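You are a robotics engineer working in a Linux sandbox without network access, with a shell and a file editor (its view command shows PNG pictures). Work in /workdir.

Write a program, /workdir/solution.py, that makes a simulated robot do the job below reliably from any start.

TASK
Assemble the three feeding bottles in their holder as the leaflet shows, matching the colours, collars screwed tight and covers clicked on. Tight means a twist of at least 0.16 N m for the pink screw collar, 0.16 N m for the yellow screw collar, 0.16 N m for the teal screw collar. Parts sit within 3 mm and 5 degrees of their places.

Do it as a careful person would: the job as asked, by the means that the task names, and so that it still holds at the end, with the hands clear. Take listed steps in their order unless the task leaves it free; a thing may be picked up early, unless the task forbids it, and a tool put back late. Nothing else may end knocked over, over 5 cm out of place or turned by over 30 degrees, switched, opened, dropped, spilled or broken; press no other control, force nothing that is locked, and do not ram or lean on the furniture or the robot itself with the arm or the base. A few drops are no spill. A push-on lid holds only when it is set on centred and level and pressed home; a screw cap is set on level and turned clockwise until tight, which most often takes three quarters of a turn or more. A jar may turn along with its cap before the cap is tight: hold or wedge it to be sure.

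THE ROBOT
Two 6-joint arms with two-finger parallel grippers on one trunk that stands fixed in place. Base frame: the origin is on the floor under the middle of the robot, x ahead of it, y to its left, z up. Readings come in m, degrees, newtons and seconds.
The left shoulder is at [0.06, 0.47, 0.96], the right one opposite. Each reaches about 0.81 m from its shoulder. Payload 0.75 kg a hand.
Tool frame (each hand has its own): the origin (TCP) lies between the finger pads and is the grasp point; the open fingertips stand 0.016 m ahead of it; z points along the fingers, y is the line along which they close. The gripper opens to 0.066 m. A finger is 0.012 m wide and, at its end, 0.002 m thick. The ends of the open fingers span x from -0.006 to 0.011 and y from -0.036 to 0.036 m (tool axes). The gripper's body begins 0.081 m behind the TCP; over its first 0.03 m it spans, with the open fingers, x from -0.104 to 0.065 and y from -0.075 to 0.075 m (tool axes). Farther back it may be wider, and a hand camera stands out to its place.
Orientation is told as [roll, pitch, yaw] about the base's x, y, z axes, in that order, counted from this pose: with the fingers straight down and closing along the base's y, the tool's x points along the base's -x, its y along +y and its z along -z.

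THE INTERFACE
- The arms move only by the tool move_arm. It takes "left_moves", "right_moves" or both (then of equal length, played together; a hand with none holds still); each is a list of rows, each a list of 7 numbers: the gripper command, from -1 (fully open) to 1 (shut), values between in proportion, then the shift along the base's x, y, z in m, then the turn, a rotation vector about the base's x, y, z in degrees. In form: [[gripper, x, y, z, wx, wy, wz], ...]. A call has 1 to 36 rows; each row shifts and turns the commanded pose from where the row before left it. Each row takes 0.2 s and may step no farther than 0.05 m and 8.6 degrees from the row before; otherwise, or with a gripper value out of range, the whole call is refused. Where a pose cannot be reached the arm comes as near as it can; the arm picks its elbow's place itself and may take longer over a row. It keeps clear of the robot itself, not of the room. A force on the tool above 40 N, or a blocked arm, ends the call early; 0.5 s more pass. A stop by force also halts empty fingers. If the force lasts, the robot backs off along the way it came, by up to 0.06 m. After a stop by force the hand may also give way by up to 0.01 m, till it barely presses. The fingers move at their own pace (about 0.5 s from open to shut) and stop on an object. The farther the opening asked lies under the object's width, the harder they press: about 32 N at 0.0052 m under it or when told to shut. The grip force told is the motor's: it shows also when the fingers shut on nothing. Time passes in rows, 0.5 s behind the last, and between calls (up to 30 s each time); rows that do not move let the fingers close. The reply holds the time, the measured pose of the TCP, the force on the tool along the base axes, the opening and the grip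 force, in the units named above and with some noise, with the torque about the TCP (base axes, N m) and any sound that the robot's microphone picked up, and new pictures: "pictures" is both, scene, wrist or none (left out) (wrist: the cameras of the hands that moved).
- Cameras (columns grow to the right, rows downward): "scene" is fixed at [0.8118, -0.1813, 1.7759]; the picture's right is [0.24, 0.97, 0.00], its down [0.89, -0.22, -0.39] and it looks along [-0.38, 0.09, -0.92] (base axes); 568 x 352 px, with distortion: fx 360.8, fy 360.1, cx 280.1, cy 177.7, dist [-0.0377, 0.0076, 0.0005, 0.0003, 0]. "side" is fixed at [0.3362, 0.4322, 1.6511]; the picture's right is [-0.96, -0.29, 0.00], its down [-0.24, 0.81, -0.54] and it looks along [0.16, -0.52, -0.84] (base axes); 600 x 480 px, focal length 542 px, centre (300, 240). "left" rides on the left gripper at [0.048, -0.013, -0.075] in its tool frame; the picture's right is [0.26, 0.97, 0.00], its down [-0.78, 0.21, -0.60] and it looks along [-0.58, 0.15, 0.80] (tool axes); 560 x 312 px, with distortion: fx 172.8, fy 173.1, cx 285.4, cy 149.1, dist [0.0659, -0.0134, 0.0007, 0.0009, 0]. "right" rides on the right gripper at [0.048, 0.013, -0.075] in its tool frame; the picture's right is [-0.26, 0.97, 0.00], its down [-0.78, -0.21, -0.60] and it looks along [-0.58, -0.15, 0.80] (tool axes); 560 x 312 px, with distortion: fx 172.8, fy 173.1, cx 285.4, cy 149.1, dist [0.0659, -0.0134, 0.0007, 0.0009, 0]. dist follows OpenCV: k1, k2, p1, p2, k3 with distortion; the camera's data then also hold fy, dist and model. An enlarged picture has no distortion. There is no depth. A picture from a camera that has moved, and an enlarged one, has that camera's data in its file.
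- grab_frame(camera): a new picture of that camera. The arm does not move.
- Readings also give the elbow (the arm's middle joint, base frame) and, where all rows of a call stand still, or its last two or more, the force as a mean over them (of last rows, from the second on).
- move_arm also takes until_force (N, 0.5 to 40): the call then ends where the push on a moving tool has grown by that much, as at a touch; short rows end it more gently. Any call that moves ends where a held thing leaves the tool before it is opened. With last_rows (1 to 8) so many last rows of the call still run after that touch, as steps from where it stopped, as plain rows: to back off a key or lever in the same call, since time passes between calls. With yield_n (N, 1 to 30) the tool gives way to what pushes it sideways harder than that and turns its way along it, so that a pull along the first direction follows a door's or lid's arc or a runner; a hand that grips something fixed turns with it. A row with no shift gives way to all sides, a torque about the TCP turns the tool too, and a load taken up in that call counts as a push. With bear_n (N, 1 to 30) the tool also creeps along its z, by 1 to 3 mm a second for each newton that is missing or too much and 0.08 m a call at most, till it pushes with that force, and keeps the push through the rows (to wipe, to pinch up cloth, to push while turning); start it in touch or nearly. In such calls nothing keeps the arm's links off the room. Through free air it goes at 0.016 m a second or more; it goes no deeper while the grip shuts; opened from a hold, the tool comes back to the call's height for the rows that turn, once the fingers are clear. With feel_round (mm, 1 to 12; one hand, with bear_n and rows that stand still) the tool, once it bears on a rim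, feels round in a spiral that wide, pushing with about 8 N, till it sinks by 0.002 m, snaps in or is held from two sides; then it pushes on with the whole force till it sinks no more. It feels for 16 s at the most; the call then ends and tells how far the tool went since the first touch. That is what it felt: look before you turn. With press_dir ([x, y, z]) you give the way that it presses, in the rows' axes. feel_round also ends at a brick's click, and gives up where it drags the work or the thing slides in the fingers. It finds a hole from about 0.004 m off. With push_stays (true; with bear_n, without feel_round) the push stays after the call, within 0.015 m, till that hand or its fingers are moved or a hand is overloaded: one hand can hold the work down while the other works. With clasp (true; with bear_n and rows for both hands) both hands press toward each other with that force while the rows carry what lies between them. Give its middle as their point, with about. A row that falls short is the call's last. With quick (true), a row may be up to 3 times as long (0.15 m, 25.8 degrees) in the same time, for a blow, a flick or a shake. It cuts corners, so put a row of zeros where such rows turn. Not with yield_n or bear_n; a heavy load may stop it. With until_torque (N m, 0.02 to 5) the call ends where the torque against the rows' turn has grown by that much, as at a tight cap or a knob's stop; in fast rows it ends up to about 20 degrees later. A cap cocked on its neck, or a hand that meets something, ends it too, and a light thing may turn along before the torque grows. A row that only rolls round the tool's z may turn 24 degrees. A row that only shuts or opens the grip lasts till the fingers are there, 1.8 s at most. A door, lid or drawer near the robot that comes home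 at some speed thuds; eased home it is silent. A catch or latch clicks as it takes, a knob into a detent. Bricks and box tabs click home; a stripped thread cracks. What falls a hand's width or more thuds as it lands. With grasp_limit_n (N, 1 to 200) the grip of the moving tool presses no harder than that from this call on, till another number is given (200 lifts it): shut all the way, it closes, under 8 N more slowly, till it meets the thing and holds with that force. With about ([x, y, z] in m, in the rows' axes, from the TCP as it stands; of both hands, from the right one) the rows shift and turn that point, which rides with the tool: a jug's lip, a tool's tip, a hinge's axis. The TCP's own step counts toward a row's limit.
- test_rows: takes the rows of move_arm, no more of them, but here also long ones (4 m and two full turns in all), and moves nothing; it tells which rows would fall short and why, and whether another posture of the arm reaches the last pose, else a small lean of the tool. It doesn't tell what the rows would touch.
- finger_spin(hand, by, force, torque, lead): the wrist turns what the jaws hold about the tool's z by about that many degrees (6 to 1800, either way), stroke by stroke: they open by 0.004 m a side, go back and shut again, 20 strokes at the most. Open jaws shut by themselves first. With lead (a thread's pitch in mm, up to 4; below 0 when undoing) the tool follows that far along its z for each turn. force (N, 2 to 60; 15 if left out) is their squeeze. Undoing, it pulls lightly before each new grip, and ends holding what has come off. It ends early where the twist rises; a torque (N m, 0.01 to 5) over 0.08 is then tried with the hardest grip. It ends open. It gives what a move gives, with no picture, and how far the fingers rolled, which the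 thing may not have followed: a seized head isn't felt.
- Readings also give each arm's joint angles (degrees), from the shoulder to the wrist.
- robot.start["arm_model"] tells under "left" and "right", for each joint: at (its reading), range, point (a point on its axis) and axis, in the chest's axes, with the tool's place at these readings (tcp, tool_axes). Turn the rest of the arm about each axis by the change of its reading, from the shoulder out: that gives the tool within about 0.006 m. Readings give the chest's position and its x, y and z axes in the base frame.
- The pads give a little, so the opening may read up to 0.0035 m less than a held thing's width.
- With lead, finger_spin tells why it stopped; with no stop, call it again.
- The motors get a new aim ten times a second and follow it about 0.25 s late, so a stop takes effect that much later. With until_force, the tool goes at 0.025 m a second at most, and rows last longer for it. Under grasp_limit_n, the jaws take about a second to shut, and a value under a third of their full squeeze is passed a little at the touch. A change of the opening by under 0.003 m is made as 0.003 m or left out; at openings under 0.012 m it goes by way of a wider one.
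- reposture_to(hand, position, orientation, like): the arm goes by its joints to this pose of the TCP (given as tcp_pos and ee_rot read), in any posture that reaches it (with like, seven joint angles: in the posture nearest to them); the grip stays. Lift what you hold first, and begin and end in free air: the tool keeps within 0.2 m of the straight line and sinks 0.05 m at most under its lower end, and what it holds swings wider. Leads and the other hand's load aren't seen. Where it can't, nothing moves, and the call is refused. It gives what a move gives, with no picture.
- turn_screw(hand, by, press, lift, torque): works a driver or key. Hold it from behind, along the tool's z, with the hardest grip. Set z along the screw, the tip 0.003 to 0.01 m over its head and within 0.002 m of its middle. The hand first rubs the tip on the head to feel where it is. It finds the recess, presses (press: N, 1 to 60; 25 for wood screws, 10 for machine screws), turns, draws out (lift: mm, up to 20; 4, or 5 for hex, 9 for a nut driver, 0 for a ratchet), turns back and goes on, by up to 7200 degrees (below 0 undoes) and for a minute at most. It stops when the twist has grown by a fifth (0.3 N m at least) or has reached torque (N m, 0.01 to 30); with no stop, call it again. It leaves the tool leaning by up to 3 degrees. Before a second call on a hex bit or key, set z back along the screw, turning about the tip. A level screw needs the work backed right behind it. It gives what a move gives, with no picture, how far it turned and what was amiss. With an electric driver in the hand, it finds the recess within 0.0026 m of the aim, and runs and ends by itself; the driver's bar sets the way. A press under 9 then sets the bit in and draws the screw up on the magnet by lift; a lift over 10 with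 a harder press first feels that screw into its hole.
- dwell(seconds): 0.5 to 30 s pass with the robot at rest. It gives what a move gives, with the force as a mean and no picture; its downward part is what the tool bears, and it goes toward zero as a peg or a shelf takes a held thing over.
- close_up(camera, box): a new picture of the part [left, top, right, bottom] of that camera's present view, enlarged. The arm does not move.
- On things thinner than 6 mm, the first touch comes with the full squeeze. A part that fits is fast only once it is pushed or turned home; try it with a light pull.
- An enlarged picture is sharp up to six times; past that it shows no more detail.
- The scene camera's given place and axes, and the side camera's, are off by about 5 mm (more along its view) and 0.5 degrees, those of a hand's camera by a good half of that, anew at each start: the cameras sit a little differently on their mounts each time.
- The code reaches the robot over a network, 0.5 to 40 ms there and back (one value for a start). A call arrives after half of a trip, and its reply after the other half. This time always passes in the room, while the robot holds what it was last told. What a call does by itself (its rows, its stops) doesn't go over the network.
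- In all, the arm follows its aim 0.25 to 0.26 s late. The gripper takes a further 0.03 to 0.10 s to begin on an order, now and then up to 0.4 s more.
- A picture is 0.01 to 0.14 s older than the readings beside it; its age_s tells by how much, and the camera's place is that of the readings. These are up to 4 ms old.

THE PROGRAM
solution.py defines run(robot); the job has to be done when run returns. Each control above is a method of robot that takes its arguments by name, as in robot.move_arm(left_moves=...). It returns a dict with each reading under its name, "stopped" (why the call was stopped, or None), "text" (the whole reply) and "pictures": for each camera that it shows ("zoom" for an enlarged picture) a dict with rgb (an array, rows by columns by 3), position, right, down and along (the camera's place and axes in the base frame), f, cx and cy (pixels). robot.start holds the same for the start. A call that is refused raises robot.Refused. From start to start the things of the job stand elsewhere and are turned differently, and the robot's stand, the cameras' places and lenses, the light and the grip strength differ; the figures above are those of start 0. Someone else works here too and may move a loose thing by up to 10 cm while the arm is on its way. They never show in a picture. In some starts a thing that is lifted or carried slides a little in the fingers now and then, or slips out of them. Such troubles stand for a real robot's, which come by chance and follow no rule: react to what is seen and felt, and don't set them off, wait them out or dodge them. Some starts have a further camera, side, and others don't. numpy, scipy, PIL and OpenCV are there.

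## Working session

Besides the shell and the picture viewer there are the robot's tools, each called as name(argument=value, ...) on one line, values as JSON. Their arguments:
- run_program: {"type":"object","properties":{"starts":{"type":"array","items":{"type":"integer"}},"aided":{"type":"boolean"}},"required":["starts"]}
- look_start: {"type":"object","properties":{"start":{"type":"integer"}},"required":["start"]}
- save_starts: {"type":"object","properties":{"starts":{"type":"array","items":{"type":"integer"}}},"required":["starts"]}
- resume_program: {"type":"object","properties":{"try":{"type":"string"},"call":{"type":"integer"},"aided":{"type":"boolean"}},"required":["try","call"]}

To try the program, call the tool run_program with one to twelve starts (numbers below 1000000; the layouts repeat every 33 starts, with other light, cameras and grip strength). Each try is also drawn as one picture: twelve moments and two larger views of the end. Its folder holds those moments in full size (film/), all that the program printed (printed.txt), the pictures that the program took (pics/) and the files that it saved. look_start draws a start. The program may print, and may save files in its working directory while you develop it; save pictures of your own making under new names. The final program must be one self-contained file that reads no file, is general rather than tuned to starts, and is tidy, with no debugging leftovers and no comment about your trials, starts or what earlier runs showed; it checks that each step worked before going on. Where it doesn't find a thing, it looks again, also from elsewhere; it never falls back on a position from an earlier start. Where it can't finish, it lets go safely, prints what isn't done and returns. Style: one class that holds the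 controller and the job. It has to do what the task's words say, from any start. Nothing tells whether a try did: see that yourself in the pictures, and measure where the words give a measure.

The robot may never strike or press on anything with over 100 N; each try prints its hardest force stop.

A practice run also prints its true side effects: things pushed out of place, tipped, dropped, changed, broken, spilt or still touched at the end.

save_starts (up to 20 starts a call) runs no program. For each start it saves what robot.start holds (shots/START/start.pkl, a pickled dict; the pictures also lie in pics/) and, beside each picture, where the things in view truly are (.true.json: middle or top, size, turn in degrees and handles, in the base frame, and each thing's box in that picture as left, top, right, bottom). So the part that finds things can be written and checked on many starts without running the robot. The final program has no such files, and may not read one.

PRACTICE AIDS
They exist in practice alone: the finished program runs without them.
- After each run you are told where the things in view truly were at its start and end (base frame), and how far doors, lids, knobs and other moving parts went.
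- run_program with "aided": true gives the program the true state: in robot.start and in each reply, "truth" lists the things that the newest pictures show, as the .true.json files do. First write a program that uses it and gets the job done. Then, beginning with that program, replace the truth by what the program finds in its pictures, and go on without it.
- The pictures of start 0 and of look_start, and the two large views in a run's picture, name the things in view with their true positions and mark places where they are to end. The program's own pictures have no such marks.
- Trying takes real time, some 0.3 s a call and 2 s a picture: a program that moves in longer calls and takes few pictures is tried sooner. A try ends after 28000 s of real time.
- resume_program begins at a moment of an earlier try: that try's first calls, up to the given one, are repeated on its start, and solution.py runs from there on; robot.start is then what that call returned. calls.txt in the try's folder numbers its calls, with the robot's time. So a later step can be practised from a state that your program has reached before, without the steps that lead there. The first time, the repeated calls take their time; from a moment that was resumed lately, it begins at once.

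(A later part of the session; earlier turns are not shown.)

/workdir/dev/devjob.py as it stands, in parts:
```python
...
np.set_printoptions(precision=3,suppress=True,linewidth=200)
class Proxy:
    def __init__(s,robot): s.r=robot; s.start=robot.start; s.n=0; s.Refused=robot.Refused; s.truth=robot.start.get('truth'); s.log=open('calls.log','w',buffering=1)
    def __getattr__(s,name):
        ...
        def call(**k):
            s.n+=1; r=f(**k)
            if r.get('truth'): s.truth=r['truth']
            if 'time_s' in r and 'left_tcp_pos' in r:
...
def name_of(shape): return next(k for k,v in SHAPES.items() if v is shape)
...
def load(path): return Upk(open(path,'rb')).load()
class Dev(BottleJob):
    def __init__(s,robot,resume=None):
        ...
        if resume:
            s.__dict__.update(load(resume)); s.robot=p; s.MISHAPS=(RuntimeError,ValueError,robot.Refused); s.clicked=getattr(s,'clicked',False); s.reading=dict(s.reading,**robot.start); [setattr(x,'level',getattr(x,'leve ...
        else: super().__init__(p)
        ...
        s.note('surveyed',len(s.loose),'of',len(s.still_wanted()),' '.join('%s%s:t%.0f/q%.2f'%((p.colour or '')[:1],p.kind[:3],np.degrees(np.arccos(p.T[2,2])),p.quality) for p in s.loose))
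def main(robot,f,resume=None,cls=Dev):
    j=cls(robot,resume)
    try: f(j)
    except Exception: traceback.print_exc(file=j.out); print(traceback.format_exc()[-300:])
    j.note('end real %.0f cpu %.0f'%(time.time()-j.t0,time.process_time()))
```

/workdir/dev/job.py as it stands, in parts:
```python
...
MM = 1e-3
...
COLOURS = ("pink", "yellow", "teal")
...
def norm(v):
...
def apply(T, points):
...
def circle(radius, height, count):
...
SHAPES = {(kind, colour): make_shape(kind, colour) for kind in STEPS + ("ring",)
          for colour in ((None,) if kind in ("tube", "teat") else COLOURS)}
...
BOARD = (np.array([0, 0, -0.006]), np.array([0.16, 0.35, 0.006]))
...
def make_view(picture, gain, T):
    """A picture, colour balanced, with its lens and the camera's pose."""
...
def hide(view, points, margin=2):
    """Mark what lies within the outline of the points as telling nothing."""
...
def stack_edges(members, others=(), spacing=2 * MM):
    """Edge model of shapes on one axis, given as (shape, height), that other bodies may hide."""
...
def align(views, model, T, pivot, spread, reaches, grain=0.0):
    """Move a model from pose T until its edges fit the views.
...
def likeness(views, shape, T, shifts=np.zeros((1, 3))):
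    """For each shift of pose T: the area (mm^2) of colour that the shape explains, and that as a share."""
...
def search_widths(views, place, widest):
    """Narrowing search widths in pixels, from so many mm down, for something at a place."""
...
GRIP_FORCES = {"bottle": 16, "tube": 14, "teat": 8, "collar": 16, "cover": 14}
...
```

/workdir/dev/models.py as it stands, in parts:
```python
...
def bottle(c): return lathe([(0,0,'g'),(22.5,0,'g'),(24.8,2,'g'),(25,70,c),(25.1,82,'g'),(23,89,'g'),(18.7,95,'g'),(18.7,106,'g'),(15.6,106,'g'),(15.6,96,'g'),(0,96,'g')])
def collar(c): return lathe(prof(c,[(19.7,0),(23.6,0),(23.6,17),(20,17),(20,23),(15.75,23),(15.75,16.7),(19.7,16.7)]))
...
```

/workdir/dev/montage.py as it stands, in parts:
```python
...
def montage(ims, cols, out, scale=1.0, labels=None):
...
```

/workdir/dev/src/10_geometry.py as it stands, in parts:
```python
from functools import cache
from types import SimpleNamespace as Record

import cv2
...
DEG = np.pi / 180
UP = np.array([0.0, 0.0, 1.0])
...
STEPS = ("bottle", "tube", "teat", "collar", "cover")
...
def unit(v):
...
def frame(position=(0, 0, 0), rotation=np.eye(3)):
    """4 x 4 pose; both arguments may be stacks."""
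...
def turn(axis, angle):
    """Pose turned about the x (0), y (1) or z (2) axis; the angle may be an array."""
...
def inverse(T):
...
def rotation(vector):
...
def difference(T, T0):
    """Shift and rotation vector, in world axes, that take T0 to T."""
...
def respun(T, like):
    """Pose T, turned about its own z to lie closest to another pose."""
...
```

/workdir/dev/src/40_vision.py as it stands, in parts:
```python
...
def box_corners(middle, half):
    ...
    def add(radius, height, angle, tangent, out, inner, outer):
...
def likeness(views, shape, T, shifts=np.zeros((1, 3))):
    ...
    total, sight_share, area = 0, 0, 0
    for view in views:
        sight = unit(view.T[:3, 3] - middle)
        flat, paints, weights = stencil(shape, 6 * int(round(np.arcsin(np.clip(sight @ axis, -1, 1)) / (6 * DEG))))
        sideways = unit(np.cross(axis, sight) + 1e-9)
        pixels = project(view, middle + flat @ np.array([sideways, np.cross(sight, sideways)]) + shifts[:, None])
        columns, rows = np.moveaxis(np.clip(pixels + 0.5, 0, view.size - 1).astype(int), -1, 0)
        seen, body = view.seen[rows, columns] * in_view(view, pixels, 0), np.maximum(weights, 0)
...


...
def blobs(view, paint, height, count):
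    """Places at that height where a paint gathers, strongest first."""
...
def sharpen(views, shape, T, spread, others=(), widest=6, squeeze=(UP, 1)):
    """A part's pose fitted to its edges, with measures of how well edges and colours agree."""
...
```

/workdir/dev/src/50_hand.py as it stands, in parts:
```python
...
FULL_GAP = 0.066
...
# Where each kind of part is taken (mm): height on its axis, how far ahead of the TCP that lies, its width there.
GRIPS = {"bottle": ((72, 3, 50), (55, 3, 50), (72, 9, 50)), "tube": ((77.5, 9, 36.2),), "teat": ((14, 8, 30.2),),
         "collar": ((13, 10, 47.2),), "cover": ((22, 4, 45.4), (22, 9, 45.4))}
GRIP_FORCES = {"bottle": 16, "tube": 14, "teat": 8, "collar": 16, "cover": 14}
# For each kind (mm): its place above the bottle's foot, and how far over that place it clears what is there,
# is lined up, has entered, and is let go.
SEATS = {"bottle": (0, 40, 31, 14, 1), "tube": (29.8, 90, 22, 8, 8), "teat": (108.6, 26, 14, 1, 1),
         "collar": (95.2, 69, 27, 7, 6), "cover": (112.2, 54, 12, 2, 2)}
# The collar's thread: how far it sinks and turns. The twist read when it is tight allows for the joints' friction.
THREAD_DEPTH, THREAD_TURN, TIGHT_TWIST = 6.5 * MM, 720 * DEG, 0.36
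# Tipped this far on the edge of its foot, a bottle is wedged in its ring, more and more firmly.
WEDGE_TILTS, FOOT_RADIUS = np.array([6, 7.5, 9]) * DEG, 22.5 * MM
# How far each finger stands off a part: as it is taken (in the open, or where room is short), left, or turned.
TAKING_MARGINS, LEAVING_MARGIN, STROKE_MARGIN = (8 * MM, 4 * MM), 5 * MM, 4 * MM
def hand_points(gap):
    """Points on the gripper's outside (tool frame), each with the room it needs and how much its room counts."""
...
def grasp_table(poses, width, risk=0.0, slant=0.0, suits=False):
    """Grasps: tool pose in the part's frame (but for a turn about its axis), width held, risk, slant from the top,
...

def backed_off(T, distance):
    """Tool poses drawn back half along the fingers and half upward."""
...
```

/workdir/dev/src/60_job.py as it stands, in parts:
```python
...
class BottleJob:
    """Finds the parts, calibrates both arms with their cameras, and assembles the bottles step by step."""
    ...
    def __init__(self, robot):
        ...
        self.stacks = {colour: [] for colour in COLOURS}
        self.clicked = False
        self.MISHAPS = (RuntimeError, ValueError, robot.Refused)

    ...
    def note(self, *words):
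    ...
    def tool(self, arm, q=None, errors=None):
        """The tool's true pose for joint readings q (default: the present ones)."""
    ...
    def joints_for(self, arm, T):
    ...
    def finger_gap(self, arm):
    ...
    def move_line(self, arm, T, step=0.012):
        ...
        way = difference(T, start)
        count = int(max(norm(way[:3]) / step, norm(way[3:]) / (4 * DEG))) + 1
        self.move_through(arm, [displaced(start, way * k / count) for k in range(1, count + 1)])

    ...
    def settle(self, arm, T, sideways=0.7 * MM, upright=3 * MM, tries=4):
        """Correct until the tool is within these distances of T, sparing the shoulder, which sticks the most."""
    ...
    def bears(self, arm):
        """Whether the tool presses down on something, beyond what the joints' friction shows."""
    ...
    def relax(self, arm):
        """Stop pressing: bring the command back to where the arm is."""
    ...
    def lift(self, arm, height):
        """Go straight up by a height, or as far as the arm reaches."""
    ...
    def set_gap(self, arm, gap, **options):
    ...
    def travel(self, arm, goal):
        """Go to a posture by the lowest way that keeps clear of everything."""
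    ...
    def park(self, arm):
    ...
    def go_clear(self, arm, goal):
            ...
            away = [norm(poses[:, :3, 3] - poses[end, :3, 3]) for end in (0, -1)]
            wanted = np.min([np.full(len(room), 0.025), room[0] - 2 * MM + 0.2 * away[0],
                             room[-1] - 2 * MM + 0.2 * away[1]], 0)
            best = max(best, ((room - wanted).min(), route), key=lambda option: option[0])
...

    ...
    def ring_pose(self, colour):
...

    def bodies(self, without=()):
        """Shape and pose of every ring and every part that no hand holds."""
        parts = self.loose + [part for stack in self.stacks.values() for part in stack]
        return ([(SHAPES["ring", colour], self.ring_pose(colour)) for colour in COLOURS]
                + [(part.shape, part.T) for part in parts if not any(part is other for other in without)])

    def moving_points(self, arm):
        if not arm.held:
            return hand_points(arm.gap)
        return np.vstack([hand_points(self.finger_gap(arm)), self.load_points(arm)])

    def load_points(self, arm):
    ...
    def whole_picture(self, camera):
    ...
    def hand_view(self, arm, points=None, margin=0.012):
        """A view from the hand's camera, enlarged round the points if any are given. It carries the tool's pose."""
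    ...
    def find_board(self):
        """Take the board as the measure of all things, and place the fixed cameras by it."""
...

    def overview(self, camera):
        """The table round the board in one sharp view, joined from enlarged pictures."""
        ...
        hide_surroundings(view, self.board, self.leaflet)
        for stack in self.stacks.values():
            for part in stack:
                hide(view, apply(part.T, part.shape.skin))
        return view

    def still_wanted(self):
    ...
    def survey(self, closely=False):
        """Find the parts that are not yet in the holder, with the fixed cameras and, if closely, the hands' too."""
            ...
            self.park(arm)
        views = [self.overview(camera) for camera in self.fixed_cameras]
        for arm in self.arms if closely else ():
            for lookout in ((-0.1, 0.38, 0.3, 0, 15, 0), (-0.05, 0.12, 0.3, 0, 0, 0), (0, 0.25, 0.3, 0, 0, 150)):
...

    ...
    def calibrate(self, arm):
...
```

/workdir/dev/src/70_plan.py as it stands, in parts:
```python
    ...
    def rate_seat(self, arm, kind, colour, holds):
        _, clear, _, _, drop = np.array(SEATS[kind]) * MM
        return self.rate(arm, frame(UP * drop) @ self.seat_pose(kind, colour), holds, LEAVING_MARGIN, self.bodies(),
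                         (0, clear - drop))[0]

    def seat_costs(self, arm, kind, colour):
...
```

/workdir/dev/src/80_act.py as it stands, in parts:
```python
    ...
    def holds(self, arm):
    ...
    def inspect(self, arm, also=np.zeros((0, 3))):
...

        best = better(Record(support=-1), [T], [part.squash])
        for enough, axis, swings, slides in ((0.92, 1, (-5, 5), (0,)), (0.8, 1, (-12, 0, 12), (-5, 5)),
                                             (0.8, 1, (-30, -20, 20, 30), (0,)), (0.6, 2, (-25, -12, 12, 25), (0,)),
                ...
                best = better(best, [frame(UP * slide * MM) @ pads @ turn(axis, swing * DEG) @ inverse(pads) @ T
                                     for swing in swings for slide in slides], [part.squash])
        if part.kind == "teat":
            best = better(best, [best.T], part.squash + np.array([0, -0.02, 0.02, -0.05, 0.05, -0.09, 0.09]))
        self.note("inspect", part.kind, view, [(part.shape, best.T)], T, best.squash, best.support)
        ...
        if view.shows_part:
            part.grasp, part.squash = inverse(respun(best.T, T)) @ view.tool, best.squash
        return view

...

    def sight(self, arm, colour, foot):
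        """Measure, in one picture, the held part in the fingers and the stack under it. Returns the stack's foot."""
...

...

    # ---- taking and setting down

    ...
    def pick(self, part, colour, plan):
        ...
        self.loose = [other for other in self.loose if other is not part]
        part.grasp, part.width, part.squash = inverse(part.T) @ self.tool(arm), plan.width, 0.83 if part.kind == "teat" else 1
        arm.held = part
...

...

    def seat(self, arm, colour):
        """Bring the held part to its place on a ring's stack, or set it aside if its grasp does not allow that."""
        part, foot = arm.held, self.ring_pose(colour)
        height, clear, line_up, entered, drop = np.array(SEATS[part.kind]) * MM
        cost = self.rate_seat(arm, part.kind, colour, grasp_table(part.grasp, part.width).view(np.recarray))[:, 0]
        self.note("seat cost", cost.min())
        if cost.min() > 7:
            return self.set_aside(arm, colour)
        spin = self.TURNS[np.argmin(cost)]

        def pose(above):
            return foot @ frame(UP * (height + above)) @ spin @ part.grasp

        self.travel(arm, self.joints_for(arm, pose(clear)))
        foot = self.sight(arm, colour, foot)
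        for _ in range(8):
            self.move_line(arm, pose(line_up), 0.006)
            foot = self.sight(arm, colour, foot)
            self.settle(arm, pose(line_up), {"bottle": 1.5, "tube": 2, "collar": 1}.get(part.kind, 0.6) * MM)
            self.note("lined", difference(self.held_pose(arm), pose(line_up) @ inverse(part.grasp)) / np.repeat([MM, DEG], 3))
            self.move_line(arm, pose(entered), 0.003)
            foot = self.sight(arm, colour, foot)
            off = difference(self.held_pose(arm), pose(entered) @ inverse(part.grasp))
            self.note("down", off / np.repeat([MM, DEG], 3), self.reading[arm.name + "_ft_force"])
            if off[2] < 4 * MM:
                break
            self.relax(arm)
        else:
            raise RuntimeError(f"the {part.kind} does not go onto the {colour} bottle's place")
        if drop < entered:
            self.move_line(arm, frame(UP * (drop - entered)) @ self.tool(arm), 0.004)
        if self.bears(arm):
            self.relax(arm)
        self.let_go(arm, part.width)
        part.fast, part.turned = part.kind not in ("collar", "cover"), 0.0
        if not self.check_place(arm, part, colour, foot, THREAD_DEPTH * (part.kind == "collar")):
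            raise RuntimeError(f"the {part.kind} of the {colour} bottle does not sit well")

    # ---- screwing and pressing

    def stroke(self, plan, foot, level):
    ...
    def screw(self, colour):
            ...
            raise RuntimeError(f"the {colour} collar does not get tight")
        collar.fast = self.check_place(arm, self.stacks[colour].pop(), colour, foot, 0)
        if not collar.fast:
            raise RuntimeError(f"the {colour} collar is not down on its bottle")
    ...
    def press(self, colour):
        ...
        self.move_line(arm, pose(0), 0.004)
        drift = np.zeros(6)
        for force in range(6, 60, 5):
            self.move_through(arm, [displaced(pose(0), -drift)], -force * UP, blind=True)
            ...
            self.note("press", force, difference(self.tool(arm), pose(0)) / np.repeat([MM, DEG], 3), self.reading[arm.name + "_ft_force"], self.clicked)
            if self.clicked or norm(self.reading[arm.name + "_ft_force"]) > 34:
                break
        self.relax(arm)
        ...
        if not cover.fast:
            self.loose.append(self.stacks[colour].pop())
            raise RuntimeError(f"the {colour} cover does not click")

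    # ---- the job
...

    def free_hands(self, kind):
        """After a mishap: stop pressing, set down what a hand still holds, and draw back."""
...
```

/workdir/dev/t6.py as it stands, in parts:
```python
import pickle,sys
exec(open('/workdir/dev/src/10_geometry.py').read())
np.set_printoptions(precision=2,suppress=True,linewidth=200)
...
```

View /workdir/dev/v/m1.png

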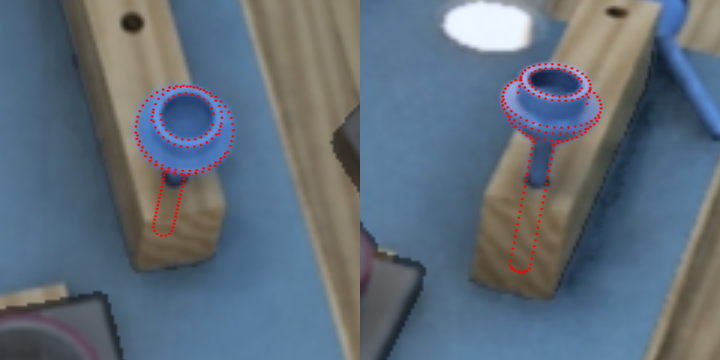

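```bash
cd /workdir/dev; cat > s2.py <<'E'
from devjob import *
import sys,collections
def load_view(path):
    d=load(path); pic=d['picture']; pic['rgb']=cv2.imdecode(pic['rgb'],1); v=make_view(pic,d['gain'],d['T']); v.doubt=.3; v.tool=d['tool']; v.picture=pic
    return d,v
if __name__=='__main__':
  res=collections.defaultdict(list)
  for run in sorted(glob.glob('../runs/021_*')):
    L=open(run+'/log.txt').read().split('\n'); first=[]
    for i,l in enumerate(L):
        if 'seat cost' in l and len(L)>i+2 and ' stack ' in L[i+2]: first.append(L[i+2].split())
    for w in first:
        d,v=load_view(run+'/v/%04d_stack_%s.pkl'%(int(w[0]),w[3])); di=load(glob.glob(run+'/v/%04d_inspect_*.pkl'%int(w[0]))[0])
        shape,T=d['bodies'][-1]; kind=name_of(shape)[0]
        others=di['bodies']+[b for b in d['all'] if b[0] is not shape or norm(b[1][:3,3]-T[:3,3])>.02]
        others=di['bodies']+d['bodies'][:-1]+[b for b in d['all'] if norm((b[1][:3,3]-T[:3,3])[:2])>.03]
        fit=align([v],stack_edges([(shape,0)],others),T,shape.anchor,[.001]*2+[.002]+[.02]*3,search_widths([v],T[:3,3],1.5),.25*MM)
        res[kind].append('%s/%s:%.2f(%d)'%(run[-3:],w[0],fit.support,fit.count))
  for k,v in res.items(): print(k,' '.join(v))
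E
python s2.py
```

```text
ring 100/62:0.89(199) 100/86:0.93(298) 100/110:0.80(270) 101/62:0.84(285) 101/81:0.84(314) 101/100:0.73(73) 102/63:0.83(199) 102/83:0.81(195) 102/125:0.80(112) 104/61:0.58(53) 104/82:0.76(111) 104/105:0.69(90) 105/63:0.77(165) 105/86:0.85(279) 105/107:0.77(277) 107/62:0.70(167) 107/83:0.77(228) 107/108:0.77(250)
bottle 100/149:0.30(6) 100/171:0.97(59) 100/192:0.90(85) 101/140:0.00(0) 101/158:0.00(0) 101/179:0.55(34) 102/167:1.00(30) 102/227:0.00(0) 102/249:0.00(0) 104/144:0.00(0) 104/224:0.00(0) 104/304:0.00(0) 104/382:0.00(0) 104/510:0.00(0) 104/638:0.00(0) 104/764:0.00(0) 104/891:0.00(0) 104/1023:0.00(0) 104/1151:0.00(0) 104/1279:0.00(0) 104/1407:0.00(0) 104/1535:0.00(0) 105/146:0.47(52) 105/229:0.67(40) 105/407:0.48(60) 105/436:0.89(143) 107/152:0.69(20) 107/237:0.63(34) 107/258:1.00(42) 107/342:0.94(87) 107/428:0.94(113) 107/510:0.64(64) 107/652:0.70(58) 107/789:0.61(61) 107/812:0.50(10)
tube 100/228:0.88(161) 100/249:0.97(177) 100/270:0.96(157) 100/373:0.98(171) 101/219:0.50(80) 101/251:0.80(94) 101/355:0.95(131) 101/422:0.56(110) 101/526:0.98(80) 101/627:0.92(162) 101/768:0.94(168) 101/915:0.96(172) 101/934:0.99(115) 101/1060:0.93(181) 101/1129:0.93(109) 102/289:0.94(113) 102/357:0.92(115) 102/415:0.91(89) 105/474:0.93(109) 105/571:0.93(157) 105/674:0.92(155) 105/772:0.93(156) 105/831:0.95(156) 105/859:0.95(129) 107/849:0.94(132) 107/945:0.00(0) 107/968:0.78(110) 107/1075:0.96(164) 107/1199:0.21(24) 107/1284:0.29(54) 107/1437:0.40(63) 107/1532:0.38(62) 107/1730:0.49(65) 107/1881:0.23(40) 107/2030:0.46(58)
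teat 100/412:0.95(80) 100/625:0.73(67) 100/767:0.81(85) 101/1207:0.58(67) 101/1428:0.93(85) 101/1611:0.93(80) 102/462:0.84(74) 102/692:0.87(78) 102/918:0.88(79) 105/897:0.89(83) 105/1059:0.76(63) 105/1195:0.79(68)
collar 100/940:0.90(154) 100/975:0.95(20) 100/1007:0.88(160) 101/1835:0.89(130) 101/1878:0.88(159) 101/1919:0.90(168) 102/1120:0.79(114) 102/1256:0.81(134) 102/1292:0.82(142) 105/1355:0.88(151) 105/1396:0.82(144) 105/1442:0.82(150)
```

```bash
cd /workdir/dev; python - <<'E'
from montage import montage
import glob
R='../runs/021_start'
L=[R+'100/v/0625_stack_yellow.jpg',R+'100/v/0412_stack_pink.jpg',glob.glob(R+'101/v/1207_stack*.jpg')[0],glob.glob(R+'101/v/0219_stack*.jpg')[0],glob.glob(R+'101/v/0422_stack*.jpg')[0],glob.glob(R+'101/v/0140_stack*.jpg')[0]]
montage(L,2,'v/m1.png',1,labels=[l[-26:] for l in L])
E
```

```text
(no output)
```

View /workdir/dev/v/m1.png

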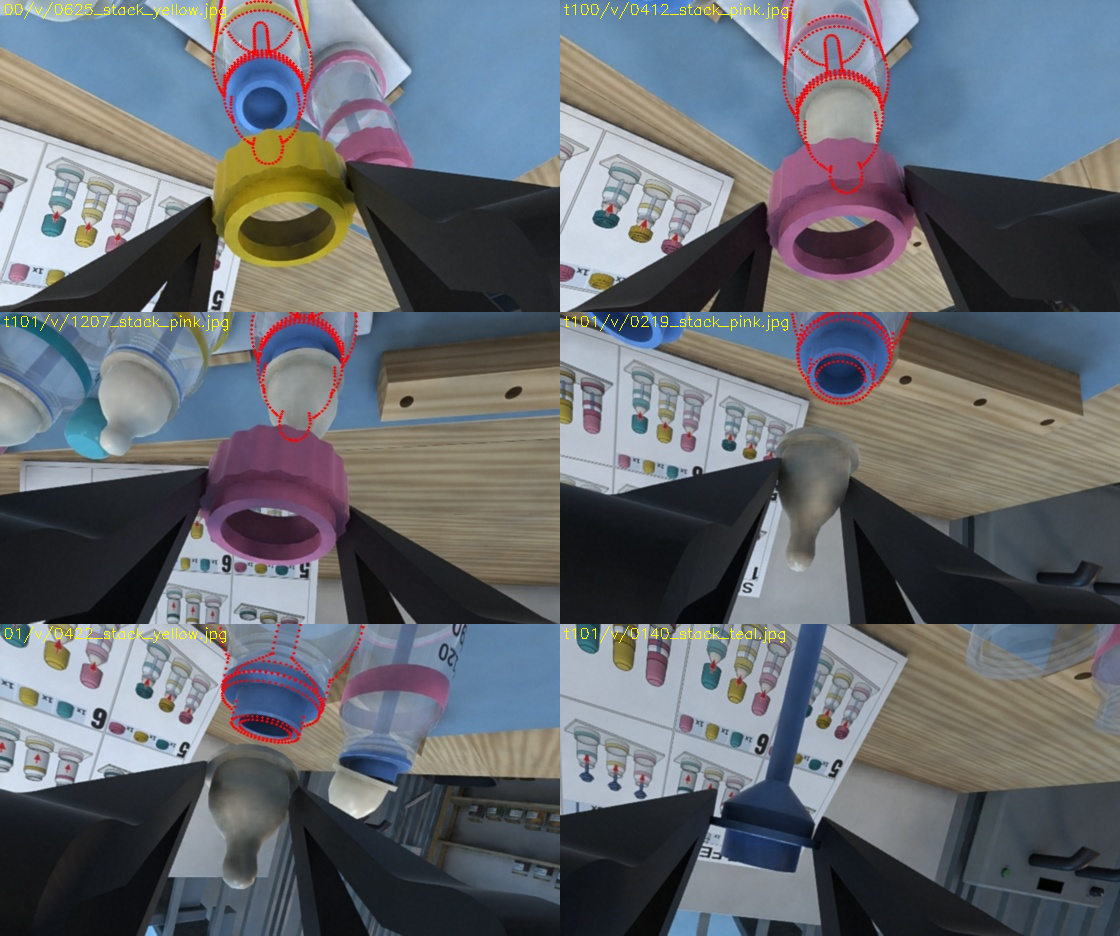

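```bash
cd /workdir/dev; python - <<'E'
import re
s=open('s2.py').read()
s=s.replace("        res[kind].append('%s/%s:%.2f(%d)'%(run[-3:],w[0],fit.support,fit.count))","""        hs,hT=di['bodies'][0]; hide(v,apply(hT,hs.skin)); a,sh=likeness([v],shape,T)
        if kind not in('ring',): res[kind].append('%s/%s:%.2f,%.2f'%(run[-3:],w[0],fit.support,sh[0]))""")
open('s2.py','w').write(s)
E
python s2.py; grep -h " seated " ../runs/021_*/log.txt | awk '{k=$4; sub(/.*\] /,"",$0)} {print k}' | sort | uniq -c; for k in bottle tube teat collar cover; do echo -n "$k: "; grep -h " seated $k" ../runs/021_*/log.txt | sed -e 's/.*\] \([-0-9.]* [0-9.]*\) at.*/\1/' | tr '\n' ',' ; echo; done
```

```text
bottle 100/149:0.30,0.00 100/171:0.97,-0.05 100/192:0.90,0.08 101/140:0.00,0.00 101/158:0.00,0.00 101/179:0.55,-0.04 102/167:1.00,-0.00 102/227:0.00,0.00 102/249:0.00,0.00 104/144:0.00,0.00 104/224:0.00,0.00 104/304:0.00,0.00 104/382:0.00,0.00 104/510:0.00,0.00 104/638:0.00,0.00 104/764:0.00,0.00 104/891:0.00,0.00 104/1023:0.00,0.00 104/1151:0.00,0.00 104/1279:0.00,0.00 104/1407:0.00,0.00 104/1535:0.00,0.00 105/146:0.47,0.08 105/229:0.67,-0.02 105/407:0.48,0.24 105/436:0.89,0.35 107/152:0.69,-0.00 107/237:0.63,-0.00 107/258:1.00,-0.00 107/342:0.94,0.07 107/428:0.94,0.12 107/510:0.64,0.09 107/652:0.70,0.05 107/789:0.61,0.10 107/812:0.50,0.00
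tube 100/228:0.88,0.54 100/249:0.97,0.47 100/270:0.96,0.51 100/373:0.98,0.58 101/219:0.50,0.69 101/251:0.80,0.03 101/355:0.95,0.45 101/422:0.56,0.54 101/526:0.98,0.14 101/627:0.92,0.38 101/768:0.94,0.42 101/915:0.96,0.36 101/934:0.99,0.36 101/1060:0.93,0.38 101/1129:0.93,0.23 102/289:0.94,0.22 102/357:0.92,0.40 102/415:0.91,-0.31 105/474:0.93,0.13 105/571:0.93,0.52 105/674:0.92,0.49 105/772:0.93,0.52 105/831:0.95,0.45 105/859:0.95,0.52 107/849:0.94,0.41 107/945:0.00,-0.00 107/968:0.78,0.37 107/1075:0.96,0.50 107/1199:0.21,-0.40 107/1284:0.29,-0.06 107/1437:0.40,-0.28 107/1532:0.38,-0.23 107/1730:0.49,-0.42 107/1881:0.23,-0.13 107/2030:0.46,-0.40
teat 100/412:0.95,0.47 100/625:0.73,-0.46 100/767:0.81,0.64 101/1207:0.58,0.10 101/1428:0.93,0.50 101/1611:0.93,0.50 102/462:0.84,0.49 102/692:0.87,0.45 102/918:0.88,0.46 105/897:0.89,0.50 105/1059:0.76,0.35 105/1195:0.79,0.41
collar 100/940:0.90,0.62 100/975:0.95,0.16 100/1007:0.88,0.53 101/1835:0.89,0.38 101/1878:0.88,0.58 101/1919:0.90,0.57 102/1120:0.79,0.40 102/1256:0.81,0.68 102/1292:0.82,0.55 105/1355:0.88,0.60 105/1396:0.82,0.47 105/1442:0.82,0.52
     18 bottle
     24 collar
     13 cover
     17 teat
     15 tube
bottle: 0.43 0.88,0.31 0.84,0.33 0.73,0.39 0.76,0.36 0.83,0.58 0.83,0.45 0.78,0.48 0.78,0.47 0.80,0.58 0.90,0.63 0.84,0.54 0.90,0.57 0.74,0.31 0.79,0.37 0.82,0.52 0.76,0.67 0.77,0.45 0.74,
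tube: 0.45 0.99,0.42 0.99,0.43 0.96,0.41 0.97,0.37 0.92,0.47 0.96,0.33 0.92,0.35 0.91,0.35 0.96,0.46 0.98,0.38 0.96,0.44 0.92,0.44 0.96,0.30 0.94,0.31 0.97,
teat: 0.55 0.93,0.56 0.96,0.63 0.96,0.04 0.71,0.48 0.78,0.46 0.75,0.54 1.00,0.50 0.86,0.61 0.95,0.59 0.96,0.57 0.95,0.45 0.93,0.49 0.90,0.65 0.91,0.61 0.90,0.57 0.92,0.25 0.91,
collar: 0.54 0.93,0.41 0.87,0.68 0.97,0.65 0.96,0.50 0.96,0.43 0.87,0.55 0.95,0.44 0.87,0.54 0.94,0.39 0.93,0.54 0.94,0.46 0.88,0.48 0.91,0.47 0.84,0.54 0.89,0.44 0.91,0.54 0.92,0.42 0.87,0.53 0.89,0.47 0.84,0.53 0.90,0.45 0.88,0.56 0.90,0.47 0.93,
cover: 0.88 0.99,0.76 0.93,0.87 0.97,0.81 0.96,0.76 0.98,0.79 0.97,0.52 0.70,0.77 0.96,0.77 0.97,0.63 0.51,0.82 0.93,0.81 0.93,0.80 0.95,
```

```bash
cd /workdir/dev; cp -r src src_0320; cat > e1.py <<'E'
from sub import sub
sub('40_vision.py',
('''        for view in views:
            height = board[2, 3] + (0.035 if kind == "bottle" else 0.018)
            for place in blobs(view, shape.main_paint, height, 3 if kind in ("collar", "cover") else 7):
                if all(norm(place - other) > 0.015 for other in places):
                    places.append(place)
''','''        for view, height in product(views, {"bottle": (0.035,), "tube": (0.018, 0.076)}.get(kind, (0.018,))):
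            for place in blobs(view, shape.main_paint, board[2, 3] + height, 3 if kind in ("collar", "cover") else 7):
                if all(norm((place - other)[:2]) > 0.015 for other in places):
                    places.append(place)
'''))
sub('10_geometry.py',('from functools import cache\n','from functools import cache\nfrom itertools import product\n'))
sub('50_hand.py',
('"teat": ((14, 8, 30.2),),','"teat": ((15.5, 9.5, 30.2),),'),
('''# For each kind (mm): its place above the bottle's foot, and how far over that place it clears what is there,
# is lined up, has entered, and is let go.
SEATS = {"bottle": (0, 40, 31, 14, 1), "tube": (29.8, 90, 22, 8, 8), "teat": (108.6, 26, 14, 1, 1),
         "collar": (95.2, 69, 27, 7, 6), "cover": (112.2, 54, 12, 2, 2)}
''','''# For each kind (mm): its place above the bottle's foot, and how far over that place it clears what is there,
# is lined up, is lowered to, must have got to, and is let go.
SEATS = {"bottle": (0, 40, 31, 12, 18, 1), "tube": (29.8, 90, 28, 12, 22, 22), "teat": (108.6, 26, 14, -1, 4.5, 4.5),
         "collar": (95.2, 69, 27, 5, 10, 10), "cover": (112.2, 54, 12, 0, 5, 5)}
# Close fits are hooked on aslant: the tilt (degrees) and, in mm, the bore's radius, the height of the boss
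# that goes into it, and how far beside the boss the low side of the rim comes down.
HOOKS = {"teat": (18, 13.5, 8.4, 4), "cover": (9, 20.5, 6, 3)}
'''),
('np.array([6, 7.5, 9]) * DEG','np.array([7, 8, 9]) * DEG'),
('''def backed_off(T''','''def way_down(kind, side=None):
    """Poses of a part, from its place, on its way there. With a side, its rim dips there, is drawn against the boss
    and then levels out."""
    line_up, lowered = np.array(SEATS[kind][2:4]) * MM
    if side is None:
        return frame(UP * np.array([[line_up], [lowered]]))
    tilt, (bore, boss, beside) = HOOKS[kind][0] * DEG, np.array(HOOKS[kind][1:]) * MM
    stages = ((tilt, beside, line_up), (tilt, beside, boss - 4.5 * MM), (tilt, -2.2 * MM, boss - 4.5 * MM),
              (0, -1.7 * MM, lowered))
    return np.array([frame(side * (bore + out) + UP * up, rotation(np.cross(UP, side) * angle)) @ frame(-side * bore)
                     for angle, out, up in stages])


def backed_off(T'''))
sub('60_job.py',
('''        self.clicked = False
''','''        self.unsure, self.clicked = set(), False
'''),
('norm(way[3:]) / (4 * DEG))) + 1','norm(way[3:]) / (min(4, step / MM) * DEG))) + 1'),
('''            wanted = np.min([np.full(len(room), 0.025), room[0] - 2 * MM + 0.2 * away[0],
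                             room[-1] - 2 * MM + 0.2 * away[1]], 0)''','''            wanted = np.min([np.full(len(room), 0.03), room[0] - 2 * MM + 0.2 * away[0],
                             room[-1] - 2 * MM + 0.2 * away[1]], 0)'''),
('''        if not arm.held:
            return hand_points(arm.gap)
        return np.vstack([hand_points(self.finger_gap(arm)), self.load_points(arm)])
''','''        points = hand_points(self.finger_gap(arm) if arm.held else arm.gap)
        points[:, 4] = 1
        return np.vstack([points, self.load_points(arm)]) if arm.held else points
'''),
('''    def overview(self, camera):''','''    def track_board(self):
        """Follow the board, and what stands in the holder, if it has been shifted."""
        camera, corners = self.fixed_cameras[0], box_corners(*BOARD)
        fit = align([make_view(self.whole_picture(camera), camera.gain, camera.T)], board_edges, self.board,
                    np.zeros(3), [0.02, 0.02, 1e-5, 1e-5, 1e-5, 0.05], [10, 7, 5, 3, 2, 2])
        self.note("track", fit.support, difference(fit.T, self.board) / np.repeat([MM, DEG], 3))
        if fit.support > 0.35 and norm(apply(fit.T, corners) - apply(self.board, corners)).max() > 3 * MM:
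            for part in self.placed():
                part.T = fit.T @ inverse(self.board) @ part.T
            self.board = fit.T

    def overview(self, camera):'''),
('''        for stack in self.stacks.values():
            for part in stack:
                hide(view, apply(part.T, part.shape.skin))
''','''        for part in self.placed():
            hide(view, apply(part.T, part.shape.skin))
'''),
('''        parts = self.loose + [part for stack in self.stacks.values() for part in stack]
''','''        parts = self.loose + self.placed()
'''),
('''    def bodies(self, without=()):''','''    def placed(self):
        return [part for stack in self.stacks.values() for part in stack]

    def bodies(self, without=()):'''),
('''        views = [self.overview(camera) for camera in self.fixed_cameras]
''','''        self.track_board()
        views = [self.overview(camera) for camera in self.fixed_cameras]
'''))
sub('70_plan.py',
('''        _, clear, _, _, drop = np.array(SEATS[kind]) * MM
        return self.rate(arm, frame(UP * drop) @ self.seat_pose(kind, colour), holds, LEAVING_MARGIN, self.bodies(),
                         (0, clear - drop))[0]
''','''        _, clear, _, lowered, _, drop = np.array(SEATS[kind]) * MM
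        lowest = min(lowered + 2 * MM, drop)
        return self.rate(arm, frame(UP * lowest) @ self.seat_pose(kind, colour), holds, LEAVING_MARGIN, self.bodies(),
                         (0, clear - lowest))[0]

    def plan_seat(self, arm, colour):
        """The poses, from its place, by which the held part gets there; None if its grasp does not allow that."""
        part, options = arm.held, []
        ahead = unit(np.cross(part.grasp[:3, 1], UP))
        for side in (ahead, -ahead, None) if part.kind in HOOKS else (None,):
            way = way_down(part.kind, side)
            ends = np.array([frame(rotation=way[0, :3, :3]) @ part.grasp, part.grasp])
            cost = self.rate_seat(arm, part.kind, colour, grasp_table(ends, part.width).view(np.recarray)).max(1)
            extra = 4 if side is None else ((np.arccos(-ends[0, 2, 2]) - 35 * DEG) / (45 * DEG)) ** 2
            if cost.min() < 7:
                options.append((cost.min() + extra, self.TURNS[np.argmin(cost)] @ way))
        return min(options, key=lambda option: option[0])[1] if options else None
'''))
s=open('src/80_act.py').read()
def between(a,b): return s[s.index(a):s.index(b)]
sub('80_act.py',
('''        best = better(Record(support=-1), [T], [part.squash])
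''','''        pressed = np.minimum((self.finger_gap(arm) / MM + 0.5) / np.array([30.2, 36.6]), 1)
        best = better(Record(support=-1), [T], pressed if part.kind == "teat" else [1])
'''),
('''swing in swings for slide in slides], [part.squash])''','''swing in swings for slide in slides], [best.squash])'''),
('part.squash + np.array([0, -0.02, 0.02, -0.05, 0.05, -0.09, 0.09])','best.squash + np.array([-0.025, 0.025, -0.05, 0.05])'),
('''part.grasp, part.squash = inverse(respun(best.T, T)) @ view.tool, best.squash''','''part.grasp = inverse(respun(best.T, T)) @ view.tool'''),
('''part.grasp, part.width, part.squash = inverse(part.T) @ self.tool(arm), plan.width, 0.83 if part.kind == "teat" else 1''','''part.grasp, part.width = inverse(part.T) @ self.tool(arm), plan.width'''),
(between('    def sight(self, arm','    # ---- taking and setting'),'''    def sight(self, arm, colour, foot, audit=False):
        """Measure, in one picture, the held part in the fingers and the stack under it. Returns the stack's foot.

        An audit makes sure that the stack's top part is still there.
        """
        part = arm.held
        view = self.inspect(arm, apply(foot, circle(0.028, {"bottle": 0.012, "tube": 0.07}.get(part.kind, 0.09), 12)))
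        if not view.shows_part:
            raise RuntimeError(f"a {part.kind} sits oddly in the fingers")
        held = [(part.shape, self.held_pose(arm))]
        foot = self.sight_stack(view, colour, foot, held)
        if audit:
            top = self.stacks[colour][-1]
            hide(view, apply(held[0][1], part.shape.skin))
            find = sharpen([view], top.shape, foot @ frame(UP * top.level), [MM] * 3 + [0.02] * 3,
                           held + self.neighbours(foot, [top]), 1.5)
            self.note("audit", top.kind, find.share, find.support)
            if find.share < -0.15 and find.support < 0.82:
                self.stacks[colour].pop()
                self.unsure.add(colour)
                raise RuntimeError(f"the {top.kind} of the {colour} bottle is not in its place any more")
        return foot

    def check_place(self, arm, part, colour, foot, rest, enough=0.8):
        """Look for a part that is not yet counted to a stack on top of it; it should rest so high over its place.

        It is added to the stack if it sits well, and to the loose parts if it sits askew. Returns whether it sits well.
        """
        part.level = SEATS[part.kind][0] * MM + rest
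        part.T = foot @ frame(UP * part.level)
        view = self.hand_view(arm, apply(part.T, part.shape.skin), 0.016)
        place = self.sight_stack(view, colour, foot, [(part.shape, part.T)]) @ frame(UP * part.level)
        others, finds = self.neighbours(place), []
        enough -= 0.12 * (part.kind == "bottle")
        for tilt, heights, widest in ((0, (0, 4, 8, -4), 4), (12, (4,), 4), (24, (7,), 6), (38, (12,), 6)):
            if not any(find.support > enough + 0.07 and find.share > 0.2 for find in finds):
                starts = [place @ frame(UP * height * MM) @ turn(2, heading * DEG) @ turn(1, tilt * DEG)
                          for height in heights for heading in range(0, 360 if tilt else 1, 45)]
                finds += [sharpen([view], part.shape, start, [0.003] * 3 + [0.1] * 3, others, widest) for start in starts]
        best = max(finds, key=lambda find: find.support + 0.3 * find.share + 0.02 * (find is finds[0]))
        self.note("seated", part.kind, view, [(part.shape, best.T)], place, best.share, best.support)
        if best.support < 0.55 or best.share < 0:
            return False
        off = apply(inverse(place) @ best.T, part.shape.anchor) - part.shape.anchor
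        if norm(off[:2]) > 4 * MM or off[2] > 4.5 * MM or best.T[2, 2] < np.cos(5 * DEG) or best.support < enough:
            part.T, part.quality = best.T, np.inf
            self.loose.append(part)
            return False
        self.add_to_stack(part, colour)
        return True

    def add_to_stack(self, part, colour):
        part.T = self.ring_pose(colour) @ frame(UP * part.level)
        self.stacks[colour].append(part)
        self.unsure.discard(colour)

'''),
(between('    def seat(self, arm','    # ---- screwing'),'''    def seat(self, arm, colour):
        """Bring the held part to its place on a ring's stack, or set it aside if its grasp does not allow that."""
        part, foot, way = arm.held, self.ring_pose(colour), self.plan_seat(arm, colour)
        height, clear, line_up, _, entered, drop = np.array(SEATS[part.kind]) * MM
        if way is None:
            return self.set_aside(arm, colour)
        self.note("seat cost", len(way), np.degrees(np.arccos(-(way[[0, -1]] @ part.grasp)[:, 2, 2])))

        def pose(stage, lift=0.0):
            return foot @ frame(UP * (height + lift)) @ way[stage] @ part.grasp

        def above():
            return self.held_pose(arm)[2, 3] - foot[2, 3] - height

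        self.travel(arm, self.joints_for(arm, pose(0, clear - line_up)))
        foot = self.sight(arm, colour, foot, audit=part.kind in ("teat", "collar"))
        self.unsure.add(colour)
        self.clicked = False
        for _ in range(4 if len(way) > 2 else 8):
            self.move_line(arm, pose(0), 0.006)
            foot = self.sight(arm, colour, foot)
            self.settle(arm, pose(0), {"bottle": 1.5, "tube": 2}.get(part.kind, 0.9) * MM)
            self.note("lined", difference(self.tool(arm), pose(0)) / np.repeat([MM, DEG], 3))
            self.move_line(arm, pose(1), 0.003)
            if len(way) > 2:
                self.settle(arm, pose(1), 1.5 * MM, 1.8 * MM, 2)
                self.note("dipped", difference(self.tool(arm), pose(1)) / np.repeat([MM, DEG], 3), self.reading[arm.name + "_ft_force"])
                self.settle(arm, pose(2), 0.8 * MM, 3 * MM, 2)
                self.note("hooked", difference(self.tool(arm), pose(2)) / np.repeat([MM, DEG], 3), self.reading[arm.name + "_ft_force"])
                self.move_line(arm, pose(3), 0.002)
            foot = self.sight(arm, colour, foot)
            self.note("down", np.r_[difference(self.tool(arm), pose(-1))[:2], above()] / MM, self.reading[arm.name + "_ft_force"])
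            if above() > entered or self.bears(arm):
                self.relax(arm)
                self.note("relaxed", above() / MM)
            if above() < entered or self.clicked:
                break
            self.lift(arm, max(line_up - above(), 0))
        else:
            raise RuntimeError(f"the {part.kind} does not go onto the {colour} bottle's place")
        if above() > drop:
            self.move_line(arm, frame(UP * (drop - above())) @ self.tool(arm), 0.004)
            if self.bears(arm):
                self.relax(arm)
        self.let_go(arm, part.width)
        part.fast, part.turned, part.level = part.kind not in ("collar", "cover"), 0.0, height
        if part.kind == "cover" and self.clicked:
            part.fast = True
            self.add_to_stack(part, colour)
        elif not self.check_place(arm, part, colour, foot, THREAD_DEPTH * (part.kind == "collar")):
            raise RuntimeError(f"the {part.kind} of the {colour} bottle does not sit well")

'''),
('''        collar.fast = self.check_place(arm, self.stacks[colour].pop(), colour, foot, 0)
''','''        self.unsure.add(colour)
        collar.fast = self.check_place(arm, self.stacks[colour].pop(), colour, foot, 0, 0.65)
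'''),
('''        drift = np.zeros(6)
''','''        drift, self.clicked = np.zeros(6), False
'''),
('''            if self.clicked or norm(self.reading[arm.name + "_ft_force"]) > 34:
''','''            missed = self.tool(arm)[2, 3] < pose(-0.009)[2, 3]
            if self.clicked or missed or norm(self.reading[arm.name + "_ft_force"]) > 34:
'''),
('''            self.loose.append(self.stacks[colour].pop())
''','''            self.loose.append(self.stacks[colour].pop())
            self.unsure.add(colour)
'''),
('''                    self.clicked = False
                    return''','''                    return'''),
(s[s.index('    def free_hands'):],'''    def free_hands(self):
        """After a mishap: stop pressing, set down what a hand still holds, and draw back."""
        for arm in self.arms:
            self.relax(arm)
            if self.holds(arm):
                self.lift_clear(arm)
                self.set_aside(arm, arm.held.colour or self.undone(arm.held.kind)[0])
            elif self.tool(arm)[2, 3] < self.board[2, 3] + 0.18:
                arm.held = None
                self.set_gap(arm, min(self.finger_gap(arm) + 2 * LEAVING_MARGIN, FULL_GAP))
                self.lift(arm, 0.05)
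            arm.held = None

    def take_stock(self, kind, closely=False):
        """Find the parts for a step. Look on the stacks where one may be, and with the hands' cameras if any is missing."""
        def missing(own):
            found = [part for part in self.loose if (part.kind, part.colour) == (kind, own)]
            count = self.still_wanted().count((kind, own)) - len(found)
            if count < 0:
                weakest = min(found, key=lambda part: part.quality)
                self.loose = [part for part in self.loose if part is not weakest]
            return count > 0

        self.survey(closely)
        owns = {colour: None if kind in ("tube", "teat") else colour for colour in self.undone(kind)}
        for colour, own in owns.items():
            if len(self.stacks[colour]) == STEPS.index(kind) and (colour in self.unsure or closely and missing(own)):
                part = Record(kind=kind, colour=own, shape=SHAPES[kind, own], fast=kind not in ("collar", "cover"),
                              turned=0.0)
                count = len(self.loose)
                self.check_place(self.hover_over_stack(kind, colour), part, colour, self.ring_pose(colour),
                                 THREAD_DEPTH * (kind == "collar"), 0.68)
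                if len(self.loose) == count:
                    self.unsure.discard(colour)
        if any([missing(own) for own in owns.values()]) and not closely:
            self.take_stock(kind, True)

    def next_step(self):
        return next((kind for kind in STEPS if self.undone(kind)), None)

    def assemble(self):
        """Do the leaflet's steps in order, each for all three bottles, going on after mishaps."""
        record, idle, surveyed = 0, 0, None
        while kind := self.next_step():
            try:
                if surveyed != kind:
                    self.free_hands()
                    self.take_stock(kind, closely=idle > 3)
                    surveyed = kind
                if self.undone(kind):
                    self.advance(kind)
            except self.MISHAPS as mishap:
                print(f"Trying again: {mishap}")
                self.note("mishap", mishap)
                surveyed = None
            done = sum(part.fast for part in self.placed())
            record, idle = max(record, done), 0 if done > record else idle + 1
            self.note("mark", f"{kind} {len(self.undone(kind))}")
            if idle > 12:
                raise RuntimeError(f"the {kind}s do not get into their places")

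    def prepare(self):
        for arm in self.arms:
            self.park(arm)
        self.find_board()
        for arm in self.arms:
            self.calibrate(arm)
        self.note("mark", "calibrated")

    def withdraw(self):
        """Set down whatever is still held and take both hands away."""
        for _ in range(3):
            try:
                if any(arm.held for arm in self.arms) or self.placed() and self.next_step():
                    self.free_hands()
                for arm in self.arms:
                    self.park(arm)
                return
            except self.MISHAPS as mishap:
                print(f"While drawing back: {mishap}")

    def run(self):
        try:
            self.prepare()
            self.assemble()
        except self.MISHAPS as mishap:
            print(f"Giving up: {mishap}")
        self.withdraw()
        for kind in STEPS:
            for colour in self.undone(kind):
                print(f"Not done: the step '{kind}' of the {colour} bottle.")
        if not self.next_step():
            print("All three bottles are assembled.")


def run(robot):
    BottleJob(robot).run()
'''))
E
python e1.py && python build.py; cat build.py; grep -n "SEATS\[" src/*.py | cut -c1-150; grep -n "squash" devjob.py | cut -c1-80
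```

```text
import glob
s=''.join(open(f).read() for f in sorted(glob.glob('/workdir/dev/src/*.py')))
open('/workdir/dev/job.py','w').write(s)
src/50_hand.py:105:    line_up, lowered = np.array(SEATS[kind][2:4]) * MM
src/70_plan.py:32:        return self.ring_pose(colour) @ frame(UP * SEATS[kind][0] * MM)
src/70_plan.py:35:        _, clear, _, lowered, _, drop = np.array(SEATS[kind]) * MM
src/70_plan.py:179:        foot, level = self.ring_pose(colour), frame(UP * SEATS["collar"][0] * MM)
src/80_act.py:98:        part.level = SEATS[part.kind][0] * MM + rest
src/80_act.py:206:        height, clear, line_up, _, entered, drop = np.array(SEATS[part.kind]) * MM
src/80_act.py:297:        width, seat = GRIPS["collar"][0][2] * MM, SEATS["collar"][0] * MM
68:            with open(base+'.pkl','wb') as f: Pk(f).dump(dict(picture=pic,T=v
```

```bash
cd /workdir/dev; python - <<'E'
s=open('devjob.py').read()
s=s.replace("class Proxy:\n","class TimeUp(Exception): pass\nclass Proxy:\n    cap=1e9\n")
s=s.replace("            if r.get('truth'):","            if r.get('time_s',0)>s.cap: raise TimeUp()\n            if r.get('truth'):")
s=s.replace("s.clicked=getattr(s,'clicked',False);","s.unsure=getattr(s,'unsure',set());")
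s=s.replace("def main(robot,f,resume=None,cls=Dev):\n","def main(robot,f,resume=None,cls=Dev,cap=1e9):\n    Proxy.cap=cap\n")
s=s.replace("    except Exception: traceback","    except TimeUp: pass\n    except Exception: traceback")
open('devjob.py','w').write(s)
E
cat > ../solution.py <<'E'
import sys; sys.path.insert(0,'/workdir/dev')
from devjob import *
class X(Dev):
    k=0
    def next_step(s):
        kind=super().next_step()
        if kind=='collar':
            c=COLOURS[s.k%3]; p=s.stacks[c].pop(); p.quality=9; s.loose.append(p); s.k+=1
            GRIP_FORCES['teat']=(4,8)[s.k%2]
            s.note('TRIAL',s.k,c,GRIP_FORCES['teat'])
            if s.k>9: raise TimeUp()
            return 'teat'
        return kind
def f(j):
    GRIP_FORCES['teat']=5
    j.prepare(); j.assemble()
def run(robot): main(robot,f,cls=X,cap=640)
E
```

```text
(no output)
```

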